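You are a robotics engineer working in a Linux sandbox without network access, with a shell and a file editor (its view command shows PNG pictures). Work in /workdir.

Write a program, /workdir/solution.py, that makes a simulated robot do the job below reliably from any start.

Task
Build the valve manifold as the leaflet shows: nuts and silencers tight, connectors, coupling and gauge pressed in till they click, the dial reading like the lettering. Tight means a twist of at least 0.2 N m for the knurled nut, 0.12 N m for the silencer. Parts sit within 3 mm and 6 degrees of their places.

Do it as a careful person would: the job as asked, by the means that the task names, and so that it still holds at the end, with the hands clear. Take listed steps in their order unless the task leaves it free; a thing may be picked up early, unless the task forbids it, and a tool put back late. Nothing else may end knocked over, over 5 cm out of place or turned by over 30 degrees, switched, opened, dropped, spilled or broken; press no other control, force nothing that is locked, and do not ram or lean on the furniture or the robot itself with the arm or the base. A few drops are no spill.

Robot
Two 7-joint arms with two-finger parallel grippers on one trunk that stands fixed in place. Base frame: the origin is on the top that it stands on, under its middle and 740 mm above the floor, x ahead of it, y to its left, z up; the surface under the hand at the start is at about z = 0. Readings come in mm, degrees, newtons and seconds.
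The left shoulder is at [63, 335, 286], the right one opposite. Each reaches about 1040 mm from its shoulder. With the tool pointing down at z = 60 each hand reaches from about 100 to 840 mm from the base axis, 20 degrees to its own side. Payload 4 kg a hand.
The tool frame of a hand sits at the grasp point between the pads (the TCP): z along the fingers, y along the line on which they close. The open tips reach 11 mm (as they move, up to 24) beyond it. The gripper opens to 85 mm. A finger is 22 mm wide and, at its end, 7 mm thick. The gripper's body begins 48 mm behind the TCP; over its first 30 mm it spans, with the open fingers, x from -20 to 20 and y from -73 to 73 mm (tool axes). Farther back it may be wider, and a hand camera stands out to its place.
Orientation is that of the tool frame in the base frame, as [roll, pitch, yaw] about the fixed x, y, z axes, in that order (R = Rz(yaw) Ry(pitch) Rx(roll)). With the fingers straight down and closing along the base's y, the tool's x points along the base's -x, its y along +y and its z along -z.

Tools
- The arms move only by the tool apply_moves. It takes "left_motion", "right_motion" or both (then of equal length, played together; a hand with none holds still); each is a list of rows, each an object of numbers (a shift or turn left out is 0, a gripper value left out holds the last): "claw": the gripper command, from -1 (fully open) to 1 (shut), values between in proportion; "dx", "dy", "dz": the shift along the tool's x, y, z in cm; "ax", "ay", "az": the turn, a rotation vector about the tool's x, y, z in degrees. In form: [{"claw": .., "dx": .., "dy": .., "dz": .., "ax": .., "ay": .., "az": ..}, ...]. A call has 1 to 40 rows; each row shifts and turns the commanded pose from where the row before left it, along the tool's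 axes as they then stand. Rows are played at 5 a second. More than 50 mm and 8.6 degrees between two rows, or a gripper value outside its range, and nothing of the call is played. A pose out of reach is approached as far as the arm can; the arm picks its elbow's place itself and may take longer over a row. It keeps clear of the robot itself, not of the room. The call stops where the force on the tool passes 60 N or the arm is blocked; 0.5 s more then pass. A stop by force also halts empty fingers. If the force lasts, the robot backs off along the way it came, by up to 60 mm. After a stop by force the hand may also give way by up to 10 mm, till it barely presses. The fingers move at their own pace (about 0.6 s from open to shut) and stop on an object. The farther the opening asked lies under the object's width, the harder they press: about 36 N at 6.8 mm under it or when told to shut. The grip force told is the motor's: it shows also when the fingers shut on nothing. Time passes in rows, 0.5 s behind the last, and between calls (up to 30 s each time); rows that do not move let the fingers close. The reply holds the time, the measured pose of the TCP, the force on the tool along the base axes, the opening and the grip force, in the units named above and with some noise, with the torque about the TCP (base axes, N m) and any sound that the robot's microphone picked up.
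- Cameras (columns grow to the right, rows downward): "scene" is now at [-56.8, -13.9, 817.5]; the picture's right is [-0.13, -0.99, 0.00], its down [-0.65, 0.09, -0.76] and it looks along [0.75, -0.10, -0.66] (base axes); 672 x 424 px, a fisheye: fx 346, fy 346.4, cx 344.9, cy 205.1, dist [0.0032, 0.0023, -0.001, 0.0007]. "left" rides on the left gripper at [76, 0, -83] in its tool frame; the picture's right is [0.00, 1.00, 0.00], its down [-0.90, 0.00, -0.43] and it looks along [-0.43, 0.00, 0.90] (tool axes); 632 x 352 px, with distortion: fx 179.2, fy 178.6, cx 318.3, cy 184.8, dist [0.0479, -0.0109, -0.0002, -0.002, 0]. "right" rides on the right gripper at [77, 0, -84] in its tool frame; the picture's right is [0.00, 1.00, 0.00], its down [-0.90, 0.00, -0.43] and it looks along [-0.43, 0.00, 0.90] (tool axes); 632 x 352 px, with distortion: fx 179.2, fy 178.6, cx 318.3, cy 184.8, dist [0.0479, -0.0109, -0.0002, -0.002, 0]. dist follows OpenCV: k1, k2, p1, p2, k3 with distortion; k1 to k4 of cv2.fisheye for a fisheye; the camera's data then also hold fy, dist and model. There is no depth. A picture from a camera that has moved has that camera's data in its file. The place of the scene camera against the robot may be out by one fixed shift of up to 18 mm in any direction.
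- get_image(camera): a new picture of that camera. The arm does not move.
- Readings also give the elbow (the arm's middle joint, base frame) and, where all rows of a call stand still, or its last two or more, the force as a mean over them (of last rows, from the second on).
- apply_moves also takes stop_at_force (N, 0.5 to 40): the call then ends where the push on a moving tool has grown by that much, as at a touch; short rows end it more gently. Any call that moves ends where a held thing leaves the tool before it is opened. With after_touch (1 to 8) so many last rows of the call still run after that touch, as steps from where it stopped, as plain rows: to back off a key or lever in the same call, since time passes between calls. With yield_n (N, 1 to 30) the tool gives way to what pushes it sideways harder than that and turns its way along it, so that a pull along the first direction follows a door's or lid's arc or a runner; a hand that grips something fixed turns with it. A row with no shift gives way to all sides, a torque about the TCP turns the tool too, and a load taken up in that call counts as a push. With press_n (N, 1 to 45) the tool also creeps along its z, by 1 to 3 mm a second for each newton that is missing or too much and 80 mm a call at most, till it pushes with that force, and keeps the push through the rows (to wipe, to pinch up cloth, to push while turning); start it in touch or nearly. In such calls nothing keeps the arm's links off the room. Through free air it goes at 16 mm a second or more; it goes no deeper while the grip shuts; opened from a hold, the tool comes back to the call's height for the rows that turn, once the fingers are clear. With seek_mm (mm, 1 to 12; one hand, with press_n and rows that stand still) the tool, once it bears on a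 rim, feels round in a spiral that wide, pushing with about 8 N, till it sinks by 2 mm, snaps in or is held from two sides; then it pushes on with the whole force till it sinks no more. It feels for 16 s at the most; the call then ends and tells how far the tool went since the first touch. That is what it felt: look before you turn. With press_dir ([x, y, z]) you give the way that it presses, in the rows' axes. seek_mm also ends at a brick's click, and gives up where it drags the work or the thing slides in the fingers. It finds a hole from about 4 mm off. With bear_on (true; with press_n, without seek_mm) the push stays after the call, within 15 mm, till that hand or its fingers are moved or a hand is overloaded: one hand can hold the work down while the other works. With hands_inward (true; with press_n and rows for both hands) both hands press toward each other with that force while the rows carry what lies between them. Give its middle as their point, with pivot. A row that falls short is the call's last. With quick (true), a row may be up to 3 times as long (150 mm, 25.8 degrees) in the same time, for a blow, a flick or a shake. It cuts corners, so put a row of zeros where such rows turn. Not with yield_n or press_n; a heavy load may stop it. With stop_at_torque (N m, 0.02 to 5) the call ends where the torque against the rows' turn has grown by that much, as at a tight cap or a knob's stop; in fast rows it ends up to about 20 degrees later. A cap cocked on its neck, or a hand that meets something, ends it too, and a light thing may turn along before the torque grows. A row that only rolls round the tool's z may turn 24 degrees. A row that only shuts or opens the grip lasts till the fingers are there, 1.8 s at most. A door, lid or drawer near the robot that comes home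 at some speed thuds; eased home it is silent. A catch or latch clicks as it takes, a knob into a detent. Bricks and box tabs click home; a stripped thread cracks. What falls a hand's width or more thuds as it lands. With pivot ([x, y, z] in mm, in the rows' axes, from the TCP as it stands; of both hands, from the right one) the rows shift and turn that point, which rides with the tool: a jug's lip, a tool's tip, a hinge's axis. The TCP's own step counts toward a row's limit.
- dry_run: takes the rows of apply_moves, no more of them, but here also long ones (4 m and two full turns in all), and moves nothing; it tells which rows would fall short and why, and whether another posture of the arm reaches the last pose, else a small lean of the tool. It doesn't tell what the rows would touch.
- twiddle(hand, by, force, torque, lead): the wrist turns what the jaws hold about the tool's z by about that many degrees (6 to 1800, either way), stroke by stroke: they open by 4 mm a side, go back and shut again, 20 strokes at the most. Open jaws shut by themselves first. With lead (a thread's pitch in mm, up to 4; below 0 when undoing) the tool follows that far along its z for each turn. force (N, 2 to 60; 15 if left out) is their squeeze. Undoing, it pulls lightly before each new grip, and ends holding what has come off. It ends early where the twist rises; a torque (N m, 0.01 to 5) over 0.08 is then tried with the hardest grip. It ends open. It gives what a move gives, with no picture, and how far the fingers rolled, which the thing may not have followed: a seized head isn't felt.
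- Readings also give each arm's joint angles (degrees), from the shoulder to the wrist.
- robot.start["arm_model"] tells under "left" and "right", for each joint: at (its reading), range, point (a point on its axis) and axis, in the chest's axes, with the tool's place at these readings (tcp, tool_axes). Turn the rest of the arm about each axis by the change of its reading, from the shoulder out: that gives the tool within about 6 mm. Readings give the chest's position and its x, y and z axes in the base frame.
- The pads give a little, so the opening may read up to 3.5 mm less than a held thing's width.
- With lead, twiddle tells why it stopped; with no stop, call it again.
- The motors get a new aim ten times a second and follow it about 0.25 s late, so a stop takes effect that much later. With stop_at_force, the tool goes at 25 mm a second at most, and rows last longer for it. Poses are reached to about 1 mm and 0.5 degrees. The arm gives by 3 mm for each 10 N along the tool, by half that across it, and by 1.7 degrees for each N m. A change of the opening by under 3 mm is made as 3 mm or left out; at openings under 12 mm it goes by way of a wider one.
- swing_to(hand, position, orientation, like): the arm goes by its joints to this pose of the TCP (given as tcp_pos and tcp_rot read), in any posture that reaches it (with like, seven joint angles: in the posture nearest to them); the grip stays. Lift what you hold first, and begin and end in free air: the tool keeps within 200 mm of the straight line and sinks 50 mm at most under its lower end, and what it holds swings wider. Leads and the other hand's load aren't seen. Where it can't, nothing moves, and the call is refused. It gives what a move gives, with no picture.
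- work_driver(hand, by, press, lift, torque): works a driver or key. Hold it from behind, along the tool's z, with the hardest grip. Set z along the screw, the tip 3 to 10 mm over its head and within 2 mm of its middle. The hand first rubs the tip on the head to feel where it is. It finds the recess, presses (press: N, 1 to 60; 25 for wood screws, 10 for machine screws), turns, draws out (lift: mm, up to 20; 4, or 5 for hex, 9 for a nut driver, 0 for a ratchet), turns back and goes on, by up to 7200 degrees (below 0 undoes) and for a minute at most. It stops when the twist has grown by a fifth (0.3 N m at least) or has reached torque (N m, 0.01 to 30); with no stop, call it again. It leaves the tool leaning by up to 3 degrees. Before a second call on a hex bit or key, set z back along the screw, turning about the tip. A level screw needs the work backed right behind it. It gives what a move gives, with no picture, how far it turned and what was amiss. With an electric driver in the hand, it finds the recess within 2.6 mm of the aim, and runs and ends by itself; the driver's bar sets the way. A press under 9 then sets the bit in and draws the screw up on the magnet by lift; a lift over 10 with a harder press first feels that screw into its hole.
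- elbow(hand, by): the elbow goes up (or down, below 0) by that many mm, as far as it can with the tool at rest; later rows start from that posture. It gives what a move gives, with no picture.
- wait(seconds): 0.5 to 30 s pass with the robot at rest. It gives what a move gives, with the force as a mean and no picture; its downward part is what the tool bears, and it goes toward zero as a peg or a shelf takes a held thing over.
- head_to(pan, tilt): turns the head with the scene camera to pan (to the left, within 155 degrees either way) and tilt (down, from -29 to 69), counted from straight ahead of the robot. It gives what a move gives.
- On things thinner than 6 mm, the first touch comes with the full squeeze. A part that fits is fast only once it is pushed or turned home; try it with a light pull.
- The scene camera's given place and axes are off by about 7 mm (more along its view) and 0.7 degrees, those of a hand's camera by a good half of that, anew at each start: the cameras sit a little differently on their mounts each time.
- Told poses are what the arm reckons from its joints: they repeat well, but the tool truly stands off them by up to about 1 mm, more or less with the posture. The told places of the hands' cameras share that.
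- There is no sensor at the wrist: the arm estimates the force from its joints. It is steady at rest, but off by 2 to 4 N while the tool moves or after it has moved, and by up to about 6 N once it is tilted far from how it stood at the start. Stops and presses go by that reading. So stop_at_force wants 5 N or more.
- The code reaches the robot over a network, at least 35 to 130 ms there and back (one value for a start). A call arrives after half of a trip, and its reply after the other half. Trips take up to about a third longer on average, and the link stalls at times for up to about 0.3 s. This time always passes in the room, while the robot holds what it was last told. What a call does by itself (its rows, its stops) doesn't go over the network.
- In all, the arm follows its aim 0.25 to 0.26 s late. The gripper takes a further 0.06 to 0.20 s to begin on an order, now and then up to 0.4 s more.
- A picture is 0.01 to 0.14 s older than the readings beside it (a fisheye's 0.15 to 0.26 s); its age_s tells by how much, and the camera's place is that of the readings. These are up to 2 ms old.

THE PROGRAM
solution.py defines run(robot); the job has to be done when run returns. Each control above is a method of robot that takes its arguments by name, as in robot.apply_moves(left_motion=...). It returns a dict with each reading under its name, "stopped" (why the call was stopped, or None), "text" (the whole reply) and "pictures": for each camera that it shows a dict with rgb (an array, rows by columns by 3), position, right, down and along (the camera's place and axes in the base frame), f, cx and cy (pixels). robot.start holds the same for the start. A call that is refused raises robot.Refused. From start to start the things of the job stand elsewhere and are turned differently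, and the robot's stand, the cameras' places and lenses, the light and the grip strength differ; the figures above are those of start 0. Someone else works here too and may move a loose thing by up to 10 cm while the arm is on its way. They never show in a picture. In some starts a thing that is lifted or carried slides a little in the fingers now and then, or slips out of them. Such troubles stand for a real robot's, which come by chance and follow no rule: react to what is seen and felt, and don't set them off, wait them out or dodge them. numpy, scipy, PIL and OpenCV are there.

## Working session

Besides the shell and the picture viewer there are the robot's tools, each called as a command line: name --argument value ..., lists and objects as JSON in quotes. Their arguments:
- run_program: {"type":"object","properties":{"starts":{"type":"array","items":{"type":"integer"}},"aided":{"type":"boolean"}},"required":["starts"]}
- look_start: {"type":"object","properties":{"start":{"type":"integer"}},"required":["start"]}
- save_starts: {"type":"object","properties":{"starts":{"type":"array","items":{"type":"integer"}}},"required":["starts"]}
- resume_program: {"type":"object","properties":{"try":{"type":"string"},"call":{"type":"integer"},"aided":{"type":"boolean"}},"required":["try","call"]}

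Start 0 reads:
time: 0.0
left_tcp_pos: [543.1, -11.9, 300.4]
left_tcp_rot: [-179.9, 0.0, -179.8]
left_wrist_force: [0.0, 0.0, 0.0]
left_wrist_torque: [0.0, 0.0, 0.0]
left_gripper_width: 85.3
left_grasp_force: 0.1
left_joint angles: [30.4, 41.9, -12.2, 47.1, 8.1, 91.6, 140.4]
left_elbow: [303.9, 192.9, 599.8]
right_tcp_pos: [450.7, -392.0, 270.1]
right_tcp_rot: [180.0, 0.0, 180.0]
right_wrist_force: [0.0, 0.0, 0.0]
right_wrist_torque: [0.0, 0.0, 0.0]
right_gripper_width: 85.3
right_grasp_force: 0.1
right_joint angles: [29.2, 17.7, 50.9, 98.5, -14.5, 70.7, -154.8]
right_elbow: [180.0, -272.0, 685.1]
chest position: [-0.1, 0.0, 285.9]
chest axes: [[1.0, -0.0004, 0.0], [0.0004, 1.0, 0.0], [0.0, 0.0, 1.0]]
head pan, tilt: [-7.7, 41.0]
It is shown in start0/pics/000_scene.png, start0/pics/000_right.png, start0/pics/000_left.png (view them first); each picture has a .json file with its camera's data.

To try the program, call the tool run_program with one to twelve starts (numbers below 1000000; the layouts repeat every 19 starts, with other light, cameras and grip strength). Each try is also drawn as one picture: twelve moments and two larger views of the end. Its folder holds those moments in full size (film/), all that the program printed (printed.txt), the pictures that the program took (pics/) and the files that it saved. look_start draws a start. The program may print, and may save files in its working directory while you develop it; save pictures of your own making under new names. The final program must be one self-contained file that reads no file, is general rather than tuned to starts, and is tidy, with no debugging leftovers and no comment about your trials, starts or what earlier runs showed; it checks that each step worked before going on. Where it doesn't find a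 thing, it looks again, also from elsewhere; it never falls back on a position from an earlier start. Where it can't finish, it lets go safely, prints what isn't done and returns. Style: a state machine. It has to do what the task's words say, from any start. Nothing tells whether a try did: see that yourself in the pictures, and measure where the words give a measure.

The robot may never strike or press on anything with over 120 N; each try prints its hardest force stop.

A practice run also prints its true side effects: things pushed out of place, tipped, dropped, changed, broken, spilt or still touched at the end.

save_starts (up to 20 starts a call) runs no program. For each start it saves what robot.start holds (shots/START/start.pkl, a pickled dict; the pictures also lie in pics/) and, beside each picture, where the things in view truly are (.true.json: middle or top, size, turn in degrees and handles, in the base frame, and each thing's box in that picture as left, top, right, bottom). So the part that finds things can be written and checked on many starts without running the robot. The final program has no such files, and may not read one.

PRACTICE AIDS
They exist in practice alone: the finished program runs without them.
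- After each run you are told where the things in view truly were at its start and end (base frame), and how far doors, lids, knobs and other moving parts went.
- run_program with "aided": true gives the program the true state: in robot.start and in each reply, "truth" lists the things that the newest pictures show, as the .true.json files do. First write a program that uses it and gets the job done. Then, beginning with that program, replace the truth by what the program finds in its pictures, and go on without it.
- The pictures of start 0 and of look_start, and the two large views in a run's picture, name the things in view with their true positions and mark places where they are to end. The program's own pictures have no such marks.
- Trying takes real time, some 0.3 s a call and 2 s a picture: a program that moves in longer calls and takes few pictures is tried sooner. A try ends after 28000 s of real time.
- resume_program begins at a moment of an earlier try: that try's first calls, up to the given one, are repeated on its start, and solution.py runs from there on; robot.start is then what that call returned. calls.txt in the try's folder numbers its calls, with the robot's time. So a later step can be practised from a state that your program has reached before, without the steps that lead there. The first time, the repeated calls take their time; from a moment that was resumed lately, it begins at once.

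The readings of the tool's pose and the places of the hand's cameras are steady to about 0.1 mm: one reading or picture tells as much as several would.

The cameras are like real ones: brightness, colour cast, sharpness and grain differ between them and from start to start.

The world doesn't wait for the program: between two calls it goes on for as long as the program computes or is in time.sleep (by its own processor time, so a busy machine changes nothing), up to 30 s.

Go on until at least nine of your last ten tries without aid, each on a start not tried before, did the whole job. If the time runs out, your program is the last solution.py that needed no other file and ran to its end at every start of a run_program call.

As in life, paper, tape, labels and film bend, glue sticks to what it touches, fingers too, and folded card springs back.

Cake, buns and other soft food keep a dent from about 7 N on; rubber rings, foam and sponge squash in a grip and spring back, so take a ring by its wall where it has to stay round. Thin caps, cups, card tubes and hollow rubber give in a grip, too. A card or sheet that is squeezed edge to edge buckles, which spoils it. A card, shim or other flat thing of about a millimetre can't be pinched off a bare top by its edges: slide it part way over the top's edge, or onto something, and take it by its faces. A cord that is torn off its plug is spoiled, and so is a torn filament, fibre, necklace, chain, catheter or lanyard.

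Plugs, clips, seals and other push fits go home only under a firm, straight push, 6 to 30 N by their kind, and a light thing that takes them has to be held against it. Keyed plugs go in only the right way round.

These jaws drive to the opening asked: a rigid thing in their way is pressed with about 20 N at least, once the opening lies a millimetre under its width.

```bash
cd /workdir; ls -laR . | head -50; nproc; free -g; python3 -c "import cv2, numpy, scipy; print(cv2.__version__, numpy.__version__, scipy.__version__)"; python3 --version
```

```text
.:
total 16
drwxr-xr-x  4 agent agent 4096 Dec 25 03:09 .
drwxr-xr-x 22 root  root  4096 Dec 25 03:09 ..
drwxr-xr-x  2 agent agent 4096 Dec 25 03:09 pics
drwxr-xr-x  3 agent agent 4096 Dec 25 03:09 start0

./pics:
total 8
drwxr-xr-x 2 agent agent 4096 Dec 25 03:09 .
drwxr-xr-x 4 agent agent 4096 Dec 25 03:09 ..

./start0:
total 12
drwxr-xr-x 3 agent agent 4096 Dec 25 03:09 .
drwxr-xr-x 4 agent agent 4096 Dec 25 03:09 ..
drwxr-xr-x 2 agent agent 4096 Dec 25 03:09 pics

./start0/pics:
total 1032
drwxr-xr-x 2 agent agent   4096 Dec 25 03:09 .
drwxr-xr-x 3 agent agent   4096 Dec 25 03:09 ..
-rw-r--r-- 1 agent agent    269 Jan  1  1970 000_left.json
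-rw-r--r-- 1 agent agent 326359 Jan  1  1970 000_left.png
-rw-r--r-- 1 agent agent    273 Jan  1  1970 000_right.json
-rw-r--r-- 1 agent agent 302576 Jan  1  1970 000_right.png
-rw-r--r-- 1 agent agent    270 Jan  1  1970 000_scene.json
-rw-r--r-- 1 agent agent 401948 Jan  1  1970 000_scene.png
2
               total        used        free      shared  buff/cache   available
Mem:               3           0           3           0           0           3
Swap:              0           0           0
4.12.0 2.3.5 1.16.1
Python 3.13.15
```

View /workdir/start0/pics/000_scene.png

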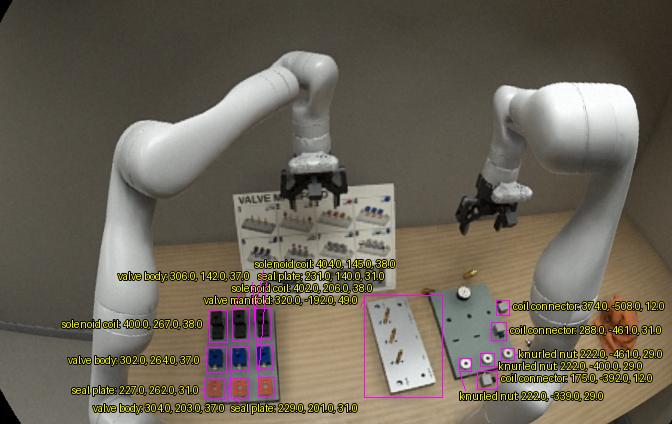

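View /workdir/start0/pics/000_right.png

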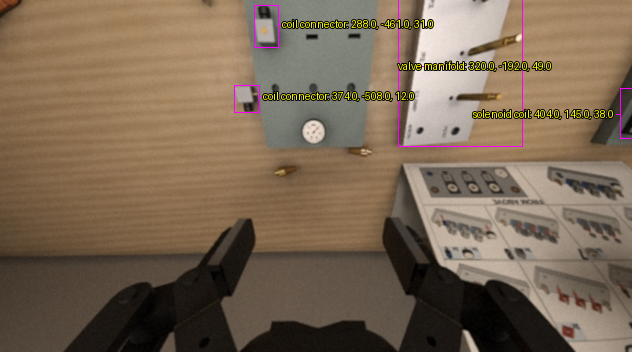

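View /workdir/start0/pics/000_left.png

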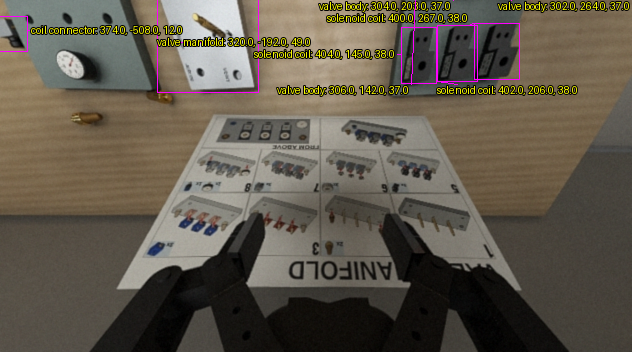

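save_starts --starts '[0,1,2,3,4,5,6,7,8,9,10,11,12,13,14,15,16,17,18]'

```text
shots/0: start.pkl, pics/000_scene.true.json, pics/000_right.true.json, pics/000_left.true.json
shots/1: start.pkl, pics/000_scene.true.json, pics/000_right.true.json, pics/000_left.true.json
shots/2: start.pkl, pics/000_scene.true.json, pics/000_right.true.json, pics/000_left.true.json
shots/3: start.pkl, pics/000_scene.true.json, pics/000_right.true.json, pics/000_left.true.json
shots/4: start.pkl, pics/000_scene.true.json, pics/000_right.true.json, pics/000_left.true.json
shots/5: start.pkl, pics/000_scene.true.json, pics/000_right.true.json, pics/000_left.true.json
shots/6: start.pkl, pics/000_scene.true.json, pics/000_right.true.json, pics/000_left.true.json
shots/7: start.pkl, pics/000_scene.true.json, pics/000_right.true.json, pics/000_left.true.json
shots/8: start.pkl, pics/000_scene.true.json, pics/000_right.true.json, pics/000_left.true.json
shots/9: start.pkl, pics/000_scene.true.json, pics/000_right.true.json, pics/000_left.true.json
shots/10: start.pkl, pics/000_scene.true.json, pics/000_right.true.json, pics/000_left.true.json
shots/11: start.pkl, pics/000_scene.true.json, pics/000_right.true.json, pics/000_left.true.json
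shots/12: start.pkl, pics/000_scene.true.json, pics/000_right.true.json, pics/000_left.true.json
shots/13: start.pkl, pics/000_scene.true.json, pics/000_right.true.json, pics/000_left.true.json
shots/14: start.pkl, pics/000_scene.true.json, pics/000_right.true.json, pics/000_left.true.json
shots/15: start.pkl, pics/000_scene.true.json, pics/000_right.true.json, pics/000_left.true.json
shots/16: start.pkl, pics/000_scene.true.json, pics/000_right.true.json, pics/000_left.true.json
shots/17: start.pkl, pics/000_scene.true.json, pics/000_right.true.json, pics/000_left.true.json
shots/18: start.pkl, pics/000_scene.true.json, pics/000_right.true.json, pics/000_left.true.json
```

```bash
cd /workdir; cat start0/pics/*.json; ls -R shots | head -40
```

```text
{"position": [466.4, -12.2, 383.1], "right": [-0.0058, 1.0, -0.0018], "down": [0.903, 0.006, 0.4298], "along": [0.4298, 0.0009, -0.903], "f": 179.2, "cx": 318.3, "cy": 184.8, "fy": 178.6, "dist": [0.0479, -0.0109, -0.0002, -0.002, 0], "model": "radial", "age_s": 0.055}{"position": [373.9, -391.3, 354.5], "right": [-0.0017, 1.0, -0.0011], "down": [0.9028, 0.002, 0.4302], "along": [0.4302, -0.0003, -0.9028], "f": 179.2, "cx": 318.3, "cy": 184.8, "fy": 178.6, "dist": [0.0479, -0.0109, -0.0002, -0.002, 0], "model": "radial", "age_s": 0.042}{"position": [-56.8, -13.9, 817.5], "right": [-0.1341, -0.991, 0.0], "down": [-0.6495, 0.0879, -0.7552], "along": [0.7484, -0.1013, -0.6555], "f": 346.0, "cx": 344.9, "cy": 205.1, "fy": 346.4, "dist": [0.0032, 0.0023, -0.001, 0.0007], "model": "fisheye", "age_s": 0.182}shots:
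0
1
10
11
12
13
14
15
16
17
18
2
3
4
5
6
7
8
9

shots/0:
pics
start.pkl

shots/0/pics:
000_left.json
000_left.png
000_left.true.json
000_right.json
000_right.png
000_right.true.json
000_scene.json
000_scene.png
000_scene.true.json

shots/1:
pics
start.pkl
```

```bash
cd /workdir; cat shots/0/pics/000_scene.true.json; echo; cat shots/0/pics/000_right.true.json; echo; python3 -c "
import pickle
d=pickle.load(open('shots/0/start.pkl','rb'))
for k,v in d.items():
    if k=='pictures':
        for c,p in v.items(): print(c,{a:(b if a!='rgb' else b.shape) for a,b in p.items()})
    else: print(k,':',v)
"
```

```text
{"time_s": 0.0, "things": [{"name": "valve manifold", "centre": [320.0, -192.0, 49.0], "size": [260.0, 110.0, 97.0], "yaw": 3.0, "tilt": 0, "foot_top_z": [0.0, 97.0], "box": [364, 295, 442, 397]}, {"name": "seal plate", "centre": [227.0, 262.0, 31.0], "size": [32.0, 42.0, 4.0], "yaw": -88.0, "tilt": 0, "foot_top_z": [29.0, 33.0], "box": [205, 378, 224, 399]}, {"name": "valve body", "centre": [302.0, 264.0, 37.0], "size": [32.0, 52.0, 29.0], "yaw": -88.0, "tilt": 0, "foot_top_z": [22.0, 51.0], "box": [206, 347, 226, 372]}, {"name": "solenoid coil", "centre": [400.0, 267.0, 38.0], "size": [30.0, 70.0, 32.0], "yaw": -88.0, "tilt": 0, "foot_top_z": [22.0, 54.0], "box": [209, 310, 227, 342]}, {"name": "seal plate", "centre": [229.0, 201.0, 31.0], "size": [32.0, 42.0, 4.0], "yaw": -88.0, "tilt": 0, "foot_top_z": [29.0, 33.0], "box": [231, 378, 248, 398]}, {"name": "valve body", "centre": [304.0, 203.0, 37.0], "size": [32.0, 52.0, 29.0], "yaw": -88.0, "tilt": 0, "foot_top_z": [22.0, 51.0], "box": [231, 347, 249, 370]}, {"name": "solenoid coil", "centre": [402.0, 206.0, 38.0], "size": [30.0, 70.0, 32.0], "yaw": -88.0, "tilt": 0, "foot_top_z": [22.0, 54.0], "box": [232, 309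, 249, 341]}, {"name": "seal plate", "centre": [231.0, 140.0, 31.0], "size": [32.0, 42.0, 4.0], "yaw": -88.0, "tilt": 0, "foot_top_z": [29.0, 33.0], "box": [258, 377, 274, 396]}, {"name": "valve body", "centre": [306.0, 142.0, 37.0], "size": [32.0, 52.0, 29.0], "yaw": -88.0, "tilt": 0, "foot_top_z": [22.0, 51.0], "box": [256, 345, 272, 369]}, {"name": "solenoid coil", "centre": [404.0, 145.0, 38.0], "size": [30.0, 70.0, 32.0], "yaw": -88.0, "tilt": 0, "foot_top_z": [22.0, 54.0], "box": [255, 308, 271, 338]}, {"name": "knurled nut", "centre": [222.0, -339.0, 29.0], "size": [25.0, 25.0, 13.0], "yaw": 180.0, "tilt": 0, "foot_top_z": [22.0, 35.0], "box": [459, 358, 471, 371]}, {"name": "coil connector", "centre": [374.0, -508.0, 12.0], "size": [24.0, 38.0, 36.0], "yaw": 4.0, "tilt": 90, "foot_top_z": [0.0, 24.0], "box": [496, 300, 509, 315]}, {"name": "knurled nut", "centre": [222.0, -400.0, 29.0], "size": [25.0, 25.0, 13.0], "yaw": 180.0, "tilt": 0, "foot_top_z": [22.0, 35.0], "box": [480, 353, 494, 366]}, {"name": "coil connector", "centre": [175.0, -392.0, 12.0], "size": [24.0, 38.0, 36.0], "yaw": -92.0, "tilt": 90, "foot_top_z": [0.0, 24.0], "box": [477, 371, 497, 389]}, {"name": "knurled nut", "centre": [222.0, -461.0, 29.0], "size": [25.0, 25.0, 13.0], "yaw": 180.0, "tilt": 0, "foot_top_z": [22.0, 35.0], "box": [501, 348, 514, 360]}, {"name": "coil connector", "centre": [288.0, -461.0, 31.0], "size": [24.0, 38.0, 36.0], "yaw": -90.0, "tilt": 0, "foot_top_z": [13.0, 49.0], "box": [491, 322, 506, 340]}]}
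{"time_s": 0.0, "things": [{"name": "valve manifold", "centre": [320.0, -192.0, 49.0], "size": [260.0, 110.0, 97.0], "yaw": 3.0, "tilt": 0, "foot_top_z": [0.0, 97.0], "box": [398, -8, 522, 146]}, {"name": "seal plate", "centre": [227.0, 262.0, 31.0], "size": [32.0, 42.0, 4.0], "yaw": -88.0, "tilt": 0, "foot_top_z": [29.0, 33.0]}, {"name": "valve body", "centre": [302.0, 264.0, 37.0], "size": [32.0, 52.0, 29.0], "yaw": -88.0, "tilt": 0, "foot_top_z": [22.0, 51.0]}, {"name": "solenoid coil", "centre": [400.0, 267.0, 38.0], "size": [30.0, 70.0, 32.0], "yaw": -88.0, "tilt": 0, "foot_top_z": [22.0, 54.0]}, {"name": "seal plate", "centre": [229.0, 201.0, 31.0], "size": [32.0, 42.0, 4.0], "yaw": -88.0, "tilt": 0, "foot_top_z": [29.0, 33.0]}, {"name": "valve body", "centre": [304.0, 203.0, 37.0], "size": [32.0, 52.0, 29.0], "yaw": -88.0, "tilt": 0, "foot_top_z": [22.0, 51.0]}, {"name": "solenoid coil", "centre": [402.0, 206.0, 38.0], "size": [30.0, 70.0, 32.0], "yaw": -88.0, "tilt": 0, "foot_top_z": [22.0, 54.0]}, {"name": "seal plate", "centre": [231.0, 140.0, 31.0], "size": [32.0, 42.0, 4.0], "yaw": -88.0, "tilt": 0, "foot_top_z": [29.0, 33.0]}, {"name": "valve body", "centre": [306.0, 142.0, 37.0], "size": [32.0, 52.0, 29.0], "yaw": -88.0, "tilt": 0, "foot_top_z": [22.0, 51.0]}, {"name": "solenoid coil", "centre": [404.0, 145.0, 38.0], "size": [30.0, 70.0, 32.0], "yaw": -88.0, "tilt": 0, "foot_top_z": [22.0, 54.0], "box": [620, 88, 659, 138]}, {"name": "knurled nut", "centre": [222.0, -339.0, 29.0], "size": [25.0, 25.0, 13.0], "yaw": 180.0, "tilt": 0, "foot_top_z": [22.0, 35.0]}, {"name": "coil connector", "centre": [374.0, -508.0, 12.0], "size": [24.0, 38.0, 36.0], "yaw": 4.0, "tilt": 90, "foot_top_z": [0.0, 24.0], "box": [234, 85, 259, 112]}, {"name": "knurled nut", "centre":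 [222.0, -400.0, 29.0], "size": [25.0, 25.0, 13.0], "yaw": 180.0, "tilt": 0, "foot_top_z": [22.0, 35.0]}, {"name": "coil connector", "centre": [175.0, -392.0, 12.0], "size": [24.0, 38.0, 36.0], "yaw": -92.0, "tilt": 90, "foot_top_z": [0.0, 24.0]}, {"name": "knurled nut", "centre": [222.0, -461.0, 29.0], "size": [25.0, 25.0, 13.0], "yaw": 180.0, "tilt": 0, "foot_top_z": [22.0, 35.0]}, {"name": "coil connector", "centre": [288.0, -461.0, 31.0], "size": [24.0, 38.0, 36.0], "yaw": -90.0, "tilt": 0, "foot_top_z": [13.0, 49.0], "box": [254, 5, 278, 47]}]}
stopped : None
text : time: 0.0
left_tcp_pos: [543.1, -11.9, 300.4]
left_tcp_rot: [-179.9, 0.0, -179.8]
left_wrist_force: [0.0, 0.0, 0.0]
left_wrist_torque: [0.0, 0.0, 0.0]
left_gripper_width: 85.3
left_grasp_force: 0.1
left_joint angles: [30.4, 41.9, -12.2, 47.1, 8.1, 91.6, 140.4]
left_elbow: [303.9, 192.9, 599.8]
right_tcp_pos: [450.7, -392.0, 270.1]
right_tcp_rot: [180.0, 0.0, 180.0]
right_wrist_force: [0.0, 0.0, 0.0]
right_wrist_torque: [0.0, 0.0, 0.0]
right_gripper_width: 85.3
right_grasp_force: 0.1
right_joint angles: [29.2, 17.7, 50.9, 98.5, -14.5, 70.7, -154.8]
right_elbow: [180.0, -272.0, 685.1]
chest position: [-0.1, 0.0, 285.9]
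chest axes: [[1.0, -0.0004, 0.0], [0.0004, 1.0, 0.0], [0.0, 0.0, 1.0]]
head pan, tilt: [-7.7, 41.0]
time : 0.0
left_tcp_pos : [543.1, -11.9, 300.4]
left_tcp_rot : [-179.9, 0.0, -179.8]
left_wrist_force : [0.0, 0.0, 0.0]
left_wrist_torque : [0.0, 0.0, 0.0]
left_gripper_width : 85.3
left_grasp_force : 0.1
left_joint angles : [30.4, 41.9, -12.2, 47.1, 8.1, 91.6, 140.4]
left_elbow : [303.9, 192.9, 599.8]
right_tcp_pos : [450.7, -392.0, 270.1]
right_tcp_rot : [180.0, 0.0, 180.0]
right_wrist_force : [0.0, 0.0, 0.0]
right_wrist_torque : [0.0, 0.0, 0.0]
right_gripper_width : 85.3
right_grasp_force : 0.1
right_joint angles : [29.2, 17.7, 50.9, 98.5, -14.5, 70.7, -154.8]
right_elbow : [180.0, -272.0, 685.1]
chest position : [-0.1, 0.0, 285.9]
chest axes : [[1.0, -0.0004, 0.0], [0.0004, 1.0, 0.0], [0.0, 0.0, 1.0]]
head pan, tilt : [-7.7, 41.0]
scene {'position': array([-56.8, -13.9, 817.5]), 'right': array([-0.1341, -0.991 ,  0.    ]), 'down': array([-0.6495,  0.0879, -0.7552]), 'along': array([ 0.7484, -0.1013, -0.6555]), 'f': 346.0, 'cx': 344.9, 'cy': 205.1, 'fy': 346.4, 'dist': array([ 0.0032,  0.0023, -0.001 ,  0.0007]), 'model': 'fisheye', 'age_s': 0.182, 'rgb': (424, 672, 3)}
right {'position': array([ 373.9, -391.3,  354.5]), 'right': array([-0.0017,  1.    , -0.0011]), 'down': array([0.9028, 0.002 , 0.4302]), 'along': array([ 4.302e-01, -3.000e-04, -9.028e-01]), 'f': 179.2, 'cx': 318.3, 'cy': 184.8, 'fy': 178.6, 'dist': array([ 0.0479, -0.0109, -0.0002, -0.002 ,  0.    ]), 'model': 'radial', 'age_s': 0.042, 'rgb': (352, 632, 3)}
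left {'position': array([466.4, -12.2, 383.1]), 'right': array([-0.0058,  1.    , -0.0018]), 'down': array([0.903 , 0.006 , 0.4298]), 'along': array([ 4.298e-01,  9.000e-04, -9.030e-01]), 'f': 179.2, 'cx': 318.3, 'cy': 184.8, 'fy': 178.6, 'dist': array([ 0.0479, -0.0109, -0.0002, -0.002 ,  0.    ]), 'model': 'radial', 'age_s': 0.055, 'rgb': (352, 632, 3)}
arm_model : {'left': {'at': [30.42, 41.91, -12.21, 47.06, 8.05, 91.62, 140.42], 'range': [[-175.0, 175.0], [-126.0, 126.0], [-175.0, 175.0], [2.0, 145.0], [-175.0, 175.0], [-117.0, 117.0], [-175.0, 175.0]], 'point': [[60.0, 330.0, -128.3], [62.7, 334.6, 0.0], [187.1, 269.0, 156.6], [304.3, 193.0, 314.1], [461.4, 56.1, 321.0], [543.2, -11.2, 324.1], [543.1, -11.5, 156.6]], 'axis': [[0.0, 0.0, -1.0], [0.5063, 0.8623, 0.0], [0.576, -0.3382, 0.7442], [0.6306, 0.7632, -0.1412], [0.7732, -0.6335, 0.0291], [0.6338, 0.7735, -0.0012], [-0.0002, -0.0014, -1.0]], 'slides': [False, False, False, False, False, False, False], 'tcp': [543.1, -11.7, 14.6], 'tool_axes': [[-1.0, -0.0044, 0.0002], [-0.0044, 1.0, -0.0014], [-0.0002, -0.0014, -1.0]]}, 'right': {'at': [29.24, 17.74, 50.87, 98.46, -14.48, 70.67, -154.85], 'range': [[-175.0, 175.0], [-126.0, 126.0], [-175.0, 175.0], [2.0, 145.0], [-175.0, 175.0], [-117.0, 117.0], [-175.0, 175.0]], 'point': [[60.0, -330.0, -128.3], [62.6, -334.7, 0.0], [121.7, -308.9, 200.4], [179.7, -271.8, 399.3], [360.0, -349.6, 328.9], [450.6, -391.9, 293.9], [450.7, -391.9, 126.5]], 'axis': [[0.0, 0.0, 1.0], [-0.4885, 0.8726, 0.0], [-0.2658, -0.1488, -0.9525], [0.3365, 0.9116, -0.2363], [-0.8544, 0.401, 0.3303], [0.4248, 0.9053, -0.0003], [-0.0006, 0.0006, 1.0]], 'slides': [False, False, False, False, False, False, False], 'tcp': [450.8, -392.0, -15.6], 'tool_axes': [[-1.0, -0.0003, -0.0006], [-0.0003, 1.0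, -0.0006], [0.0006, -0.0006, -1.0]]}}
```

look_start --start 1

```text
time: 0.0
left_tcp_pos: [534.9, 94.9, 266.6]
left_tcp_rot: [-180.0, 0.0, -180.0]
left_wrist_force: [0.0, 0.0, 0.0]
left_wrist_torque: [0.0, 0.0, 0.0]
left_gripper_width: 85.3
left_grasp_force: 0.0
left_joint angles: [10.5, 35.1, -29.4, 69.5, 16.7, 79.5, 141.6]
left_elbow: [297.0, 292.1, 632.1]
right_tcp_pos: [375.8, -264.7, 357.6]
right_tcp_rot: [180.0, 0.1, -179.9]
right_wrist_force: [0.0, 0.0, 0.0]
right_wrist_torque: [0.0, 0.0, 0.0]
right_gripper_width: 85.3
right_grasp_force: 0.0
right_joint angles: [119.3, -29.3, 73.5, 97.4, 28.0, 91.4, 132.8]
right_elbow: [166.8, -500.0, 655.9]
chest position: [-0.1, -0.1, 286.0]
chest axes: [[1.0, 0.0, 0.0], [0.0, 1.0, 0.0], [0.0, 0.0, 1.0]]
head pan, tilt: [-16.2, 68.8]
pictures: runs/002_start1/pics/000_scene.png, runs/002_start1/pics/000_right.png, runs/002_start1/pics/000_left.png
```

```bash
cd /workdir; mkdir -p tmp; cat > tmp/mont.py <<'E'
import sys, cv2, numpy as np
# usage: mont.py out cols scale files...
out, cols, sc = sys.argv[1], int(sys.argv[2]), float(sys.argv[3])
ims=[cv2.imread(f) for f in sys.argv[4:]]
ims=[cv2.resize(i,None,fx=sc,fy=sc,interpolation=cv2.INTER_CUBIC if sc>1 else cv2.INTER_AREA) for i in ims]
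h=max(i.shape[0] for i in ims); w=max(i.shape[1] for i in ims)
rows=(len(ims)+cols-1)//cols
M=np.zeros((rows*h,cols*w,3),np.uint8)
for k,i in enumerate(ims):
    r,c=divmod(k,cols); M[r*h:r*h+i.shape[0],c*w:c*w+i.shape[1]]=i
    cv2.putText(M,sys.argv[4+k].replace('pics/','').replace('.png','')[-28:],(c*w+4,r*h+14),0,0.45,(0,255,255),1)
cv2.imwrite(out,M)
E
python3 tmp/mont.py tmp/m.png 3 1 shots/{1,2,3,4,5,6,7,8,9}/pics/000_scene.png
python3 tmp/mont.py tmp/m2.png 3 1 shots/{10,11,12,13,14,15,16,17,18}/pics/000_scene.png
python3 - <<'E'
import json,glob
for s in range(19):
    th={}
    for c in ['scene','left','right']:
        for t in json.load(open(f'shots/{s}/pics/000_{c}.true.json'))['things']:
            th[(t['name'],tuple(t['centre']))]=t
    print('--',s)
    by={}
    for t in th.values(): by.setdefault(t['name'],[]).append((*[int(x) for x in t['centre']],int(t['yaw']),t['tilt']))
    for k,v in by.items():
        if k in('seal plate','solenoid coil'): continue
        print('  ',k,v)
E
```

```text
-- 0
   valve manifold [(320, -192, 49, 3, 0)]
   valve body [(302, 264, 37, -88, 0), (304, 203, 37, -88, 0), (306, 142, 37, -88, 0)]
   knurled nut [(222, -339, 29, 180, 0), (222, -400, 29, 180, 0), (222, -461, 29, 180, 0)]
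   coil connector [(374, -508, 12, 4, 90), (175, -392, 12, -92, 90), (288, -461, 31, -90, 0)]
-- 1
   valve manifold [(204, -4, 49, -91, 0)]
   valve body [(262, 346, 37, -102, 0), (250, 286, 37, -102, 0), (237, 226, 37, -102, 0)]
   knurled nut [(172, -289, 29, -180, 0), (172, -350, 29, -180, 0), (172, -411, 29, -180, 0)]
   coil connector [(238, -289, 31, -90, 0), (238, -350, 31, -90, 0), (238, -411, 31, -90, 0)]
-- 2
   valve manifold [(318, 75, 49, -24, 0)]
   valve body [(295, 405, 37, -81, 0), (304, 345, 37, -81, 0), (314, 284, 37, -81, 0)]
   knurled nut [(222, -239, 29, 180, 0), (222, -300, 29, 180, 0), (222, -361, 29, 180, 0)]
   coil connector [(321, -185, 12, 16, 90), (288, -300, 31, -90, 0), (288, -361, 31, -90, 0)]
-- 3
   valve manifold [(259, -194, 49, -48, 0)]
   valve body [(289, 192, 37, -80, 0), (300, 132, 37, -80, 0), (311, 72, 37, -80, 0)]
   knurled nut [(222, -439, 29, 180, 0), (222, -500, 29, 180, 0), (222, -561, 29, 180, 0)]
   coil connector [(462, -401, 12, 159, 90), (288, -500, 31, -90, 0), (288, -561, 31, -90, 0)]
-- 4
   valve manifold [(428, 308, 49, 5, 0)]
   valve body [(680, 558, 37, -137, 0), (636, 516, 37, -137, 0), (591, 474, 37, -137, 0)]
   knurled nut [(199, 157, 29, 138, 0), (158, 112, 29, 138, 0), (117, 67, 29, 138, 0)]
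   coil connector [(247, 113, 31, -132, 0), (374, 65, 12, 110, 90), (165, 22, 31, -132, 0)]
-- 5
   valve manifold [(224, 46, 49, -128, 0)]
   valve body [(259, 459, 37, -94, 0), (256, 398, 37, -94, 0), (252, 337, 37, -94, 0)]
   knurled nut [(172, -189, 29, 180, 0), (172, -250, 29, 180, 0), (172, -311, 29, 180, 0)]
   coil connector [(238, -189, 31, -90, 0), (445, -202, 12, 123, 90), (445, -331, 12, -66, 90)]
   silencer [(309, -189, 36, 180, 0)]
-- 6
   valve manifold [(480, 303, 49, 93, 0)]
   valve body [(678, 555, 37, -129, 0), (640, 508, 37, -129, 0), (602, 460, 37, -129, 0)]
   knurled nut [(200, 169, 29, 135, 0), (157, 126, 29, 135, 0), (114, 83, 29, 135, 0)]
   coil connector [(247, 122, 31, -135, 0), (385, 47, 12, 164, 90), (128, -25, 19, 108, 90)]
-- 7
   valve manifold [(167, 18, 49, -72, 0)]
   valve body [(242, 409, 37, -86, 0), (247, 348, 37, -86, 0), (251, 288, 37, -86, 0)]
   knurled nut [(172, -189, 29, -180, 0), (172, -250, 29, -180, 0), (172, -311, 29, -180, 0)]
   coil connector [(238, -189, 31, -90, 0), (447, -261, 12, -87, 90), (238, -311, 31, -90, 0)]
-- 8
   valve manifold [(409, 258, 49, -136, 0)]
   valve body [(635, 500, 37, -127, 0), (598, 451, 37, -127, 0), (562, 402, 37, -127, 0)]
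   knurled nut [(200, 169, 29, 135, 0), (157, 126, 29, 135, 0), (114, 83, 29, 135, 0)]
   coil connector [(247, 122, 31, -135, 0), (108, 145, 12, 43, 90), (161, 36, 31, -135, 0)]
-- 9
   valve manifold [(247, -199, 49, -51, 0)]
   valve body [(307, 181, 37, -108, 0), (289, 123, 37, -108, 0), (270, 64, 37, -108, 0)]
   knurled nut [(222, -439, 29, 180, 0), (222, -500, 29, 180, 0), (222, -561, 29, 180, 0)]
   coil connector [(288, -439, 31, -90, 0), (288, -500, 31, -90, 0), (288, -561, 31, -90, 0)]
-- 10
   valve manifold [(371, 267, 49, 54, 0)]
   valve body [(670, 552, 37, -130, 0), (631, 505, 37, -130, 0), (593, 458, 37, -130, 0)]
   knurled nut [(200, 169, 29, 135, 0), (157, 126, 29, 135, 0), (114, 83, 29, 135, 0)]
   coil connector [(247, 122, 31, -135, 0), (75, 41, 12, 157, 90), (99, -8, 12, -11, 90)]
-- 11
   valve manifold [(303, 263, 49, -26, 0)]
   valve body [(664, 563, 37, -120, 0), (633, 511, 37, -120, 0), (602, 458, 37, -120, 0)]
   knurled nut [(200, 169, 29, 135, 0), (157, 126, 29, 135, 0), (114, 83, 29, 135, 0)]
   coil connector [(247, 122, 31, -135, 0), (248, -106, 12, -12, 90), (161, 36, 31, -135, 0)]
-- 12
   valve manifold [(390, 401, 49, -178, 0)]
   valve body [(718, 575, 37, -129, 0), (679, 528, 37, -129, 0), (641, 481, 37, -129, 0)]
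   knurled nut [(200, 169, 29, 135, 0), (157, 126, 29, 135, 0), (114, 83, 29, 135, 0)]
   coil connector [(280, 162, 12, -126, 90), (204, 79, 31, -135, 0), (161, 36, 31, -135, 0)]
-- 13
   valve manifold [(392, 247, 49, -54, 0)]
   valve body [(651, 474, 37, -160, 0), (594, 452, 37, -160, 0), (537, 431, 37, -160, 0)]
   knurled nut [(200, 169, 29, 135, 0), (157, 126, 29, 135, 0), (114, 83, 29, 135, 0)]
   coil connector [(364, 77, 12, 53, 90), (204, 79, 31, -135, 0), (232, -107, 12, -79, 90)]
-- 14
   valve manifold [(323, -195, 49, -19, 0)]
   valve body [(301, 182, 37, -95, 0), (296, 121, 37, -95, 0), (290, 60, 37, -95, 0)]
   knurled nut [(213, -340, 29, 178, 0), (210, -401, 29, 178, 0)]
   coil connector [(279, -343, 31, -92, 0), (276, -404, 31, -92, 0), (274, -465, 31, -92, 0)]
   silencer [(279, -539, 11, 145, 102)]
-- 15
   valve manifold [(456, 332, 49, -91, 0)]
   valve body [(701, 564, 37, -127, 0), (664, 515, 37, -127, 0), (628, 466, 37, -127, 0)]
   knurled nut [(200, 169, 29, 135, 0), (157, 126, 29, 135, 0), (114, 83, 29, 135, 0)]
   coil connector [(141, -20, 12, -147, 90), (372, 78, 12, -146, 90), (161, 36, 31, -135, 0)]
-- 16
   valve manifold [(235, 35, 49, -107, 0)]
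   valve body [(325, 397, 37, -108, 0), (306, 339, 37, -108, 0), (288, 281, 37, -108, 0)]
   knurled nut [(227, -267, 29, -176, 0), (231, -328, 29, -176, 0), (235, -389, 29, -176, 0)]
   coil connector [(293, -263, 31, -86, 0), (297, -324, 31, -86, 0), (301, -384, 31, -86, 0)]
-- 17
   valve manifold [(249, 51, 49, -161, 0)]
   valve body [(243, 428, 37, -81, 0), (252, 367, 37, -81, 0), (262, 307, 37, -81, 0)]
   knurled nut [(172, -189, 29, -180, 0), (172, -250, 29, 180, 0), (172, -311, 29, -180, 0)]
   coil connector [(281, -114, 12, 178, 90), (340, -395, 12, -26, 90), (238, -311, 31, -90, 0)]
-- 18
   valve manifold [(383, 312, 49, 172, 0)]
   valve body [(683, 524, 37, -153, 0), (629, 495, 37, -153, 0), (575, 467, 37, -153, 0)]
   knurled nut [(207, 175, 29, 138, 0), (166, 130, 29, 138, 0), (126, 85, 29, 138, 0)]
   coil connector [(325, 139, 12, -130, 90), (407, 34, 12, 120, 90), (175, 41, 31, -132, 0)]
```

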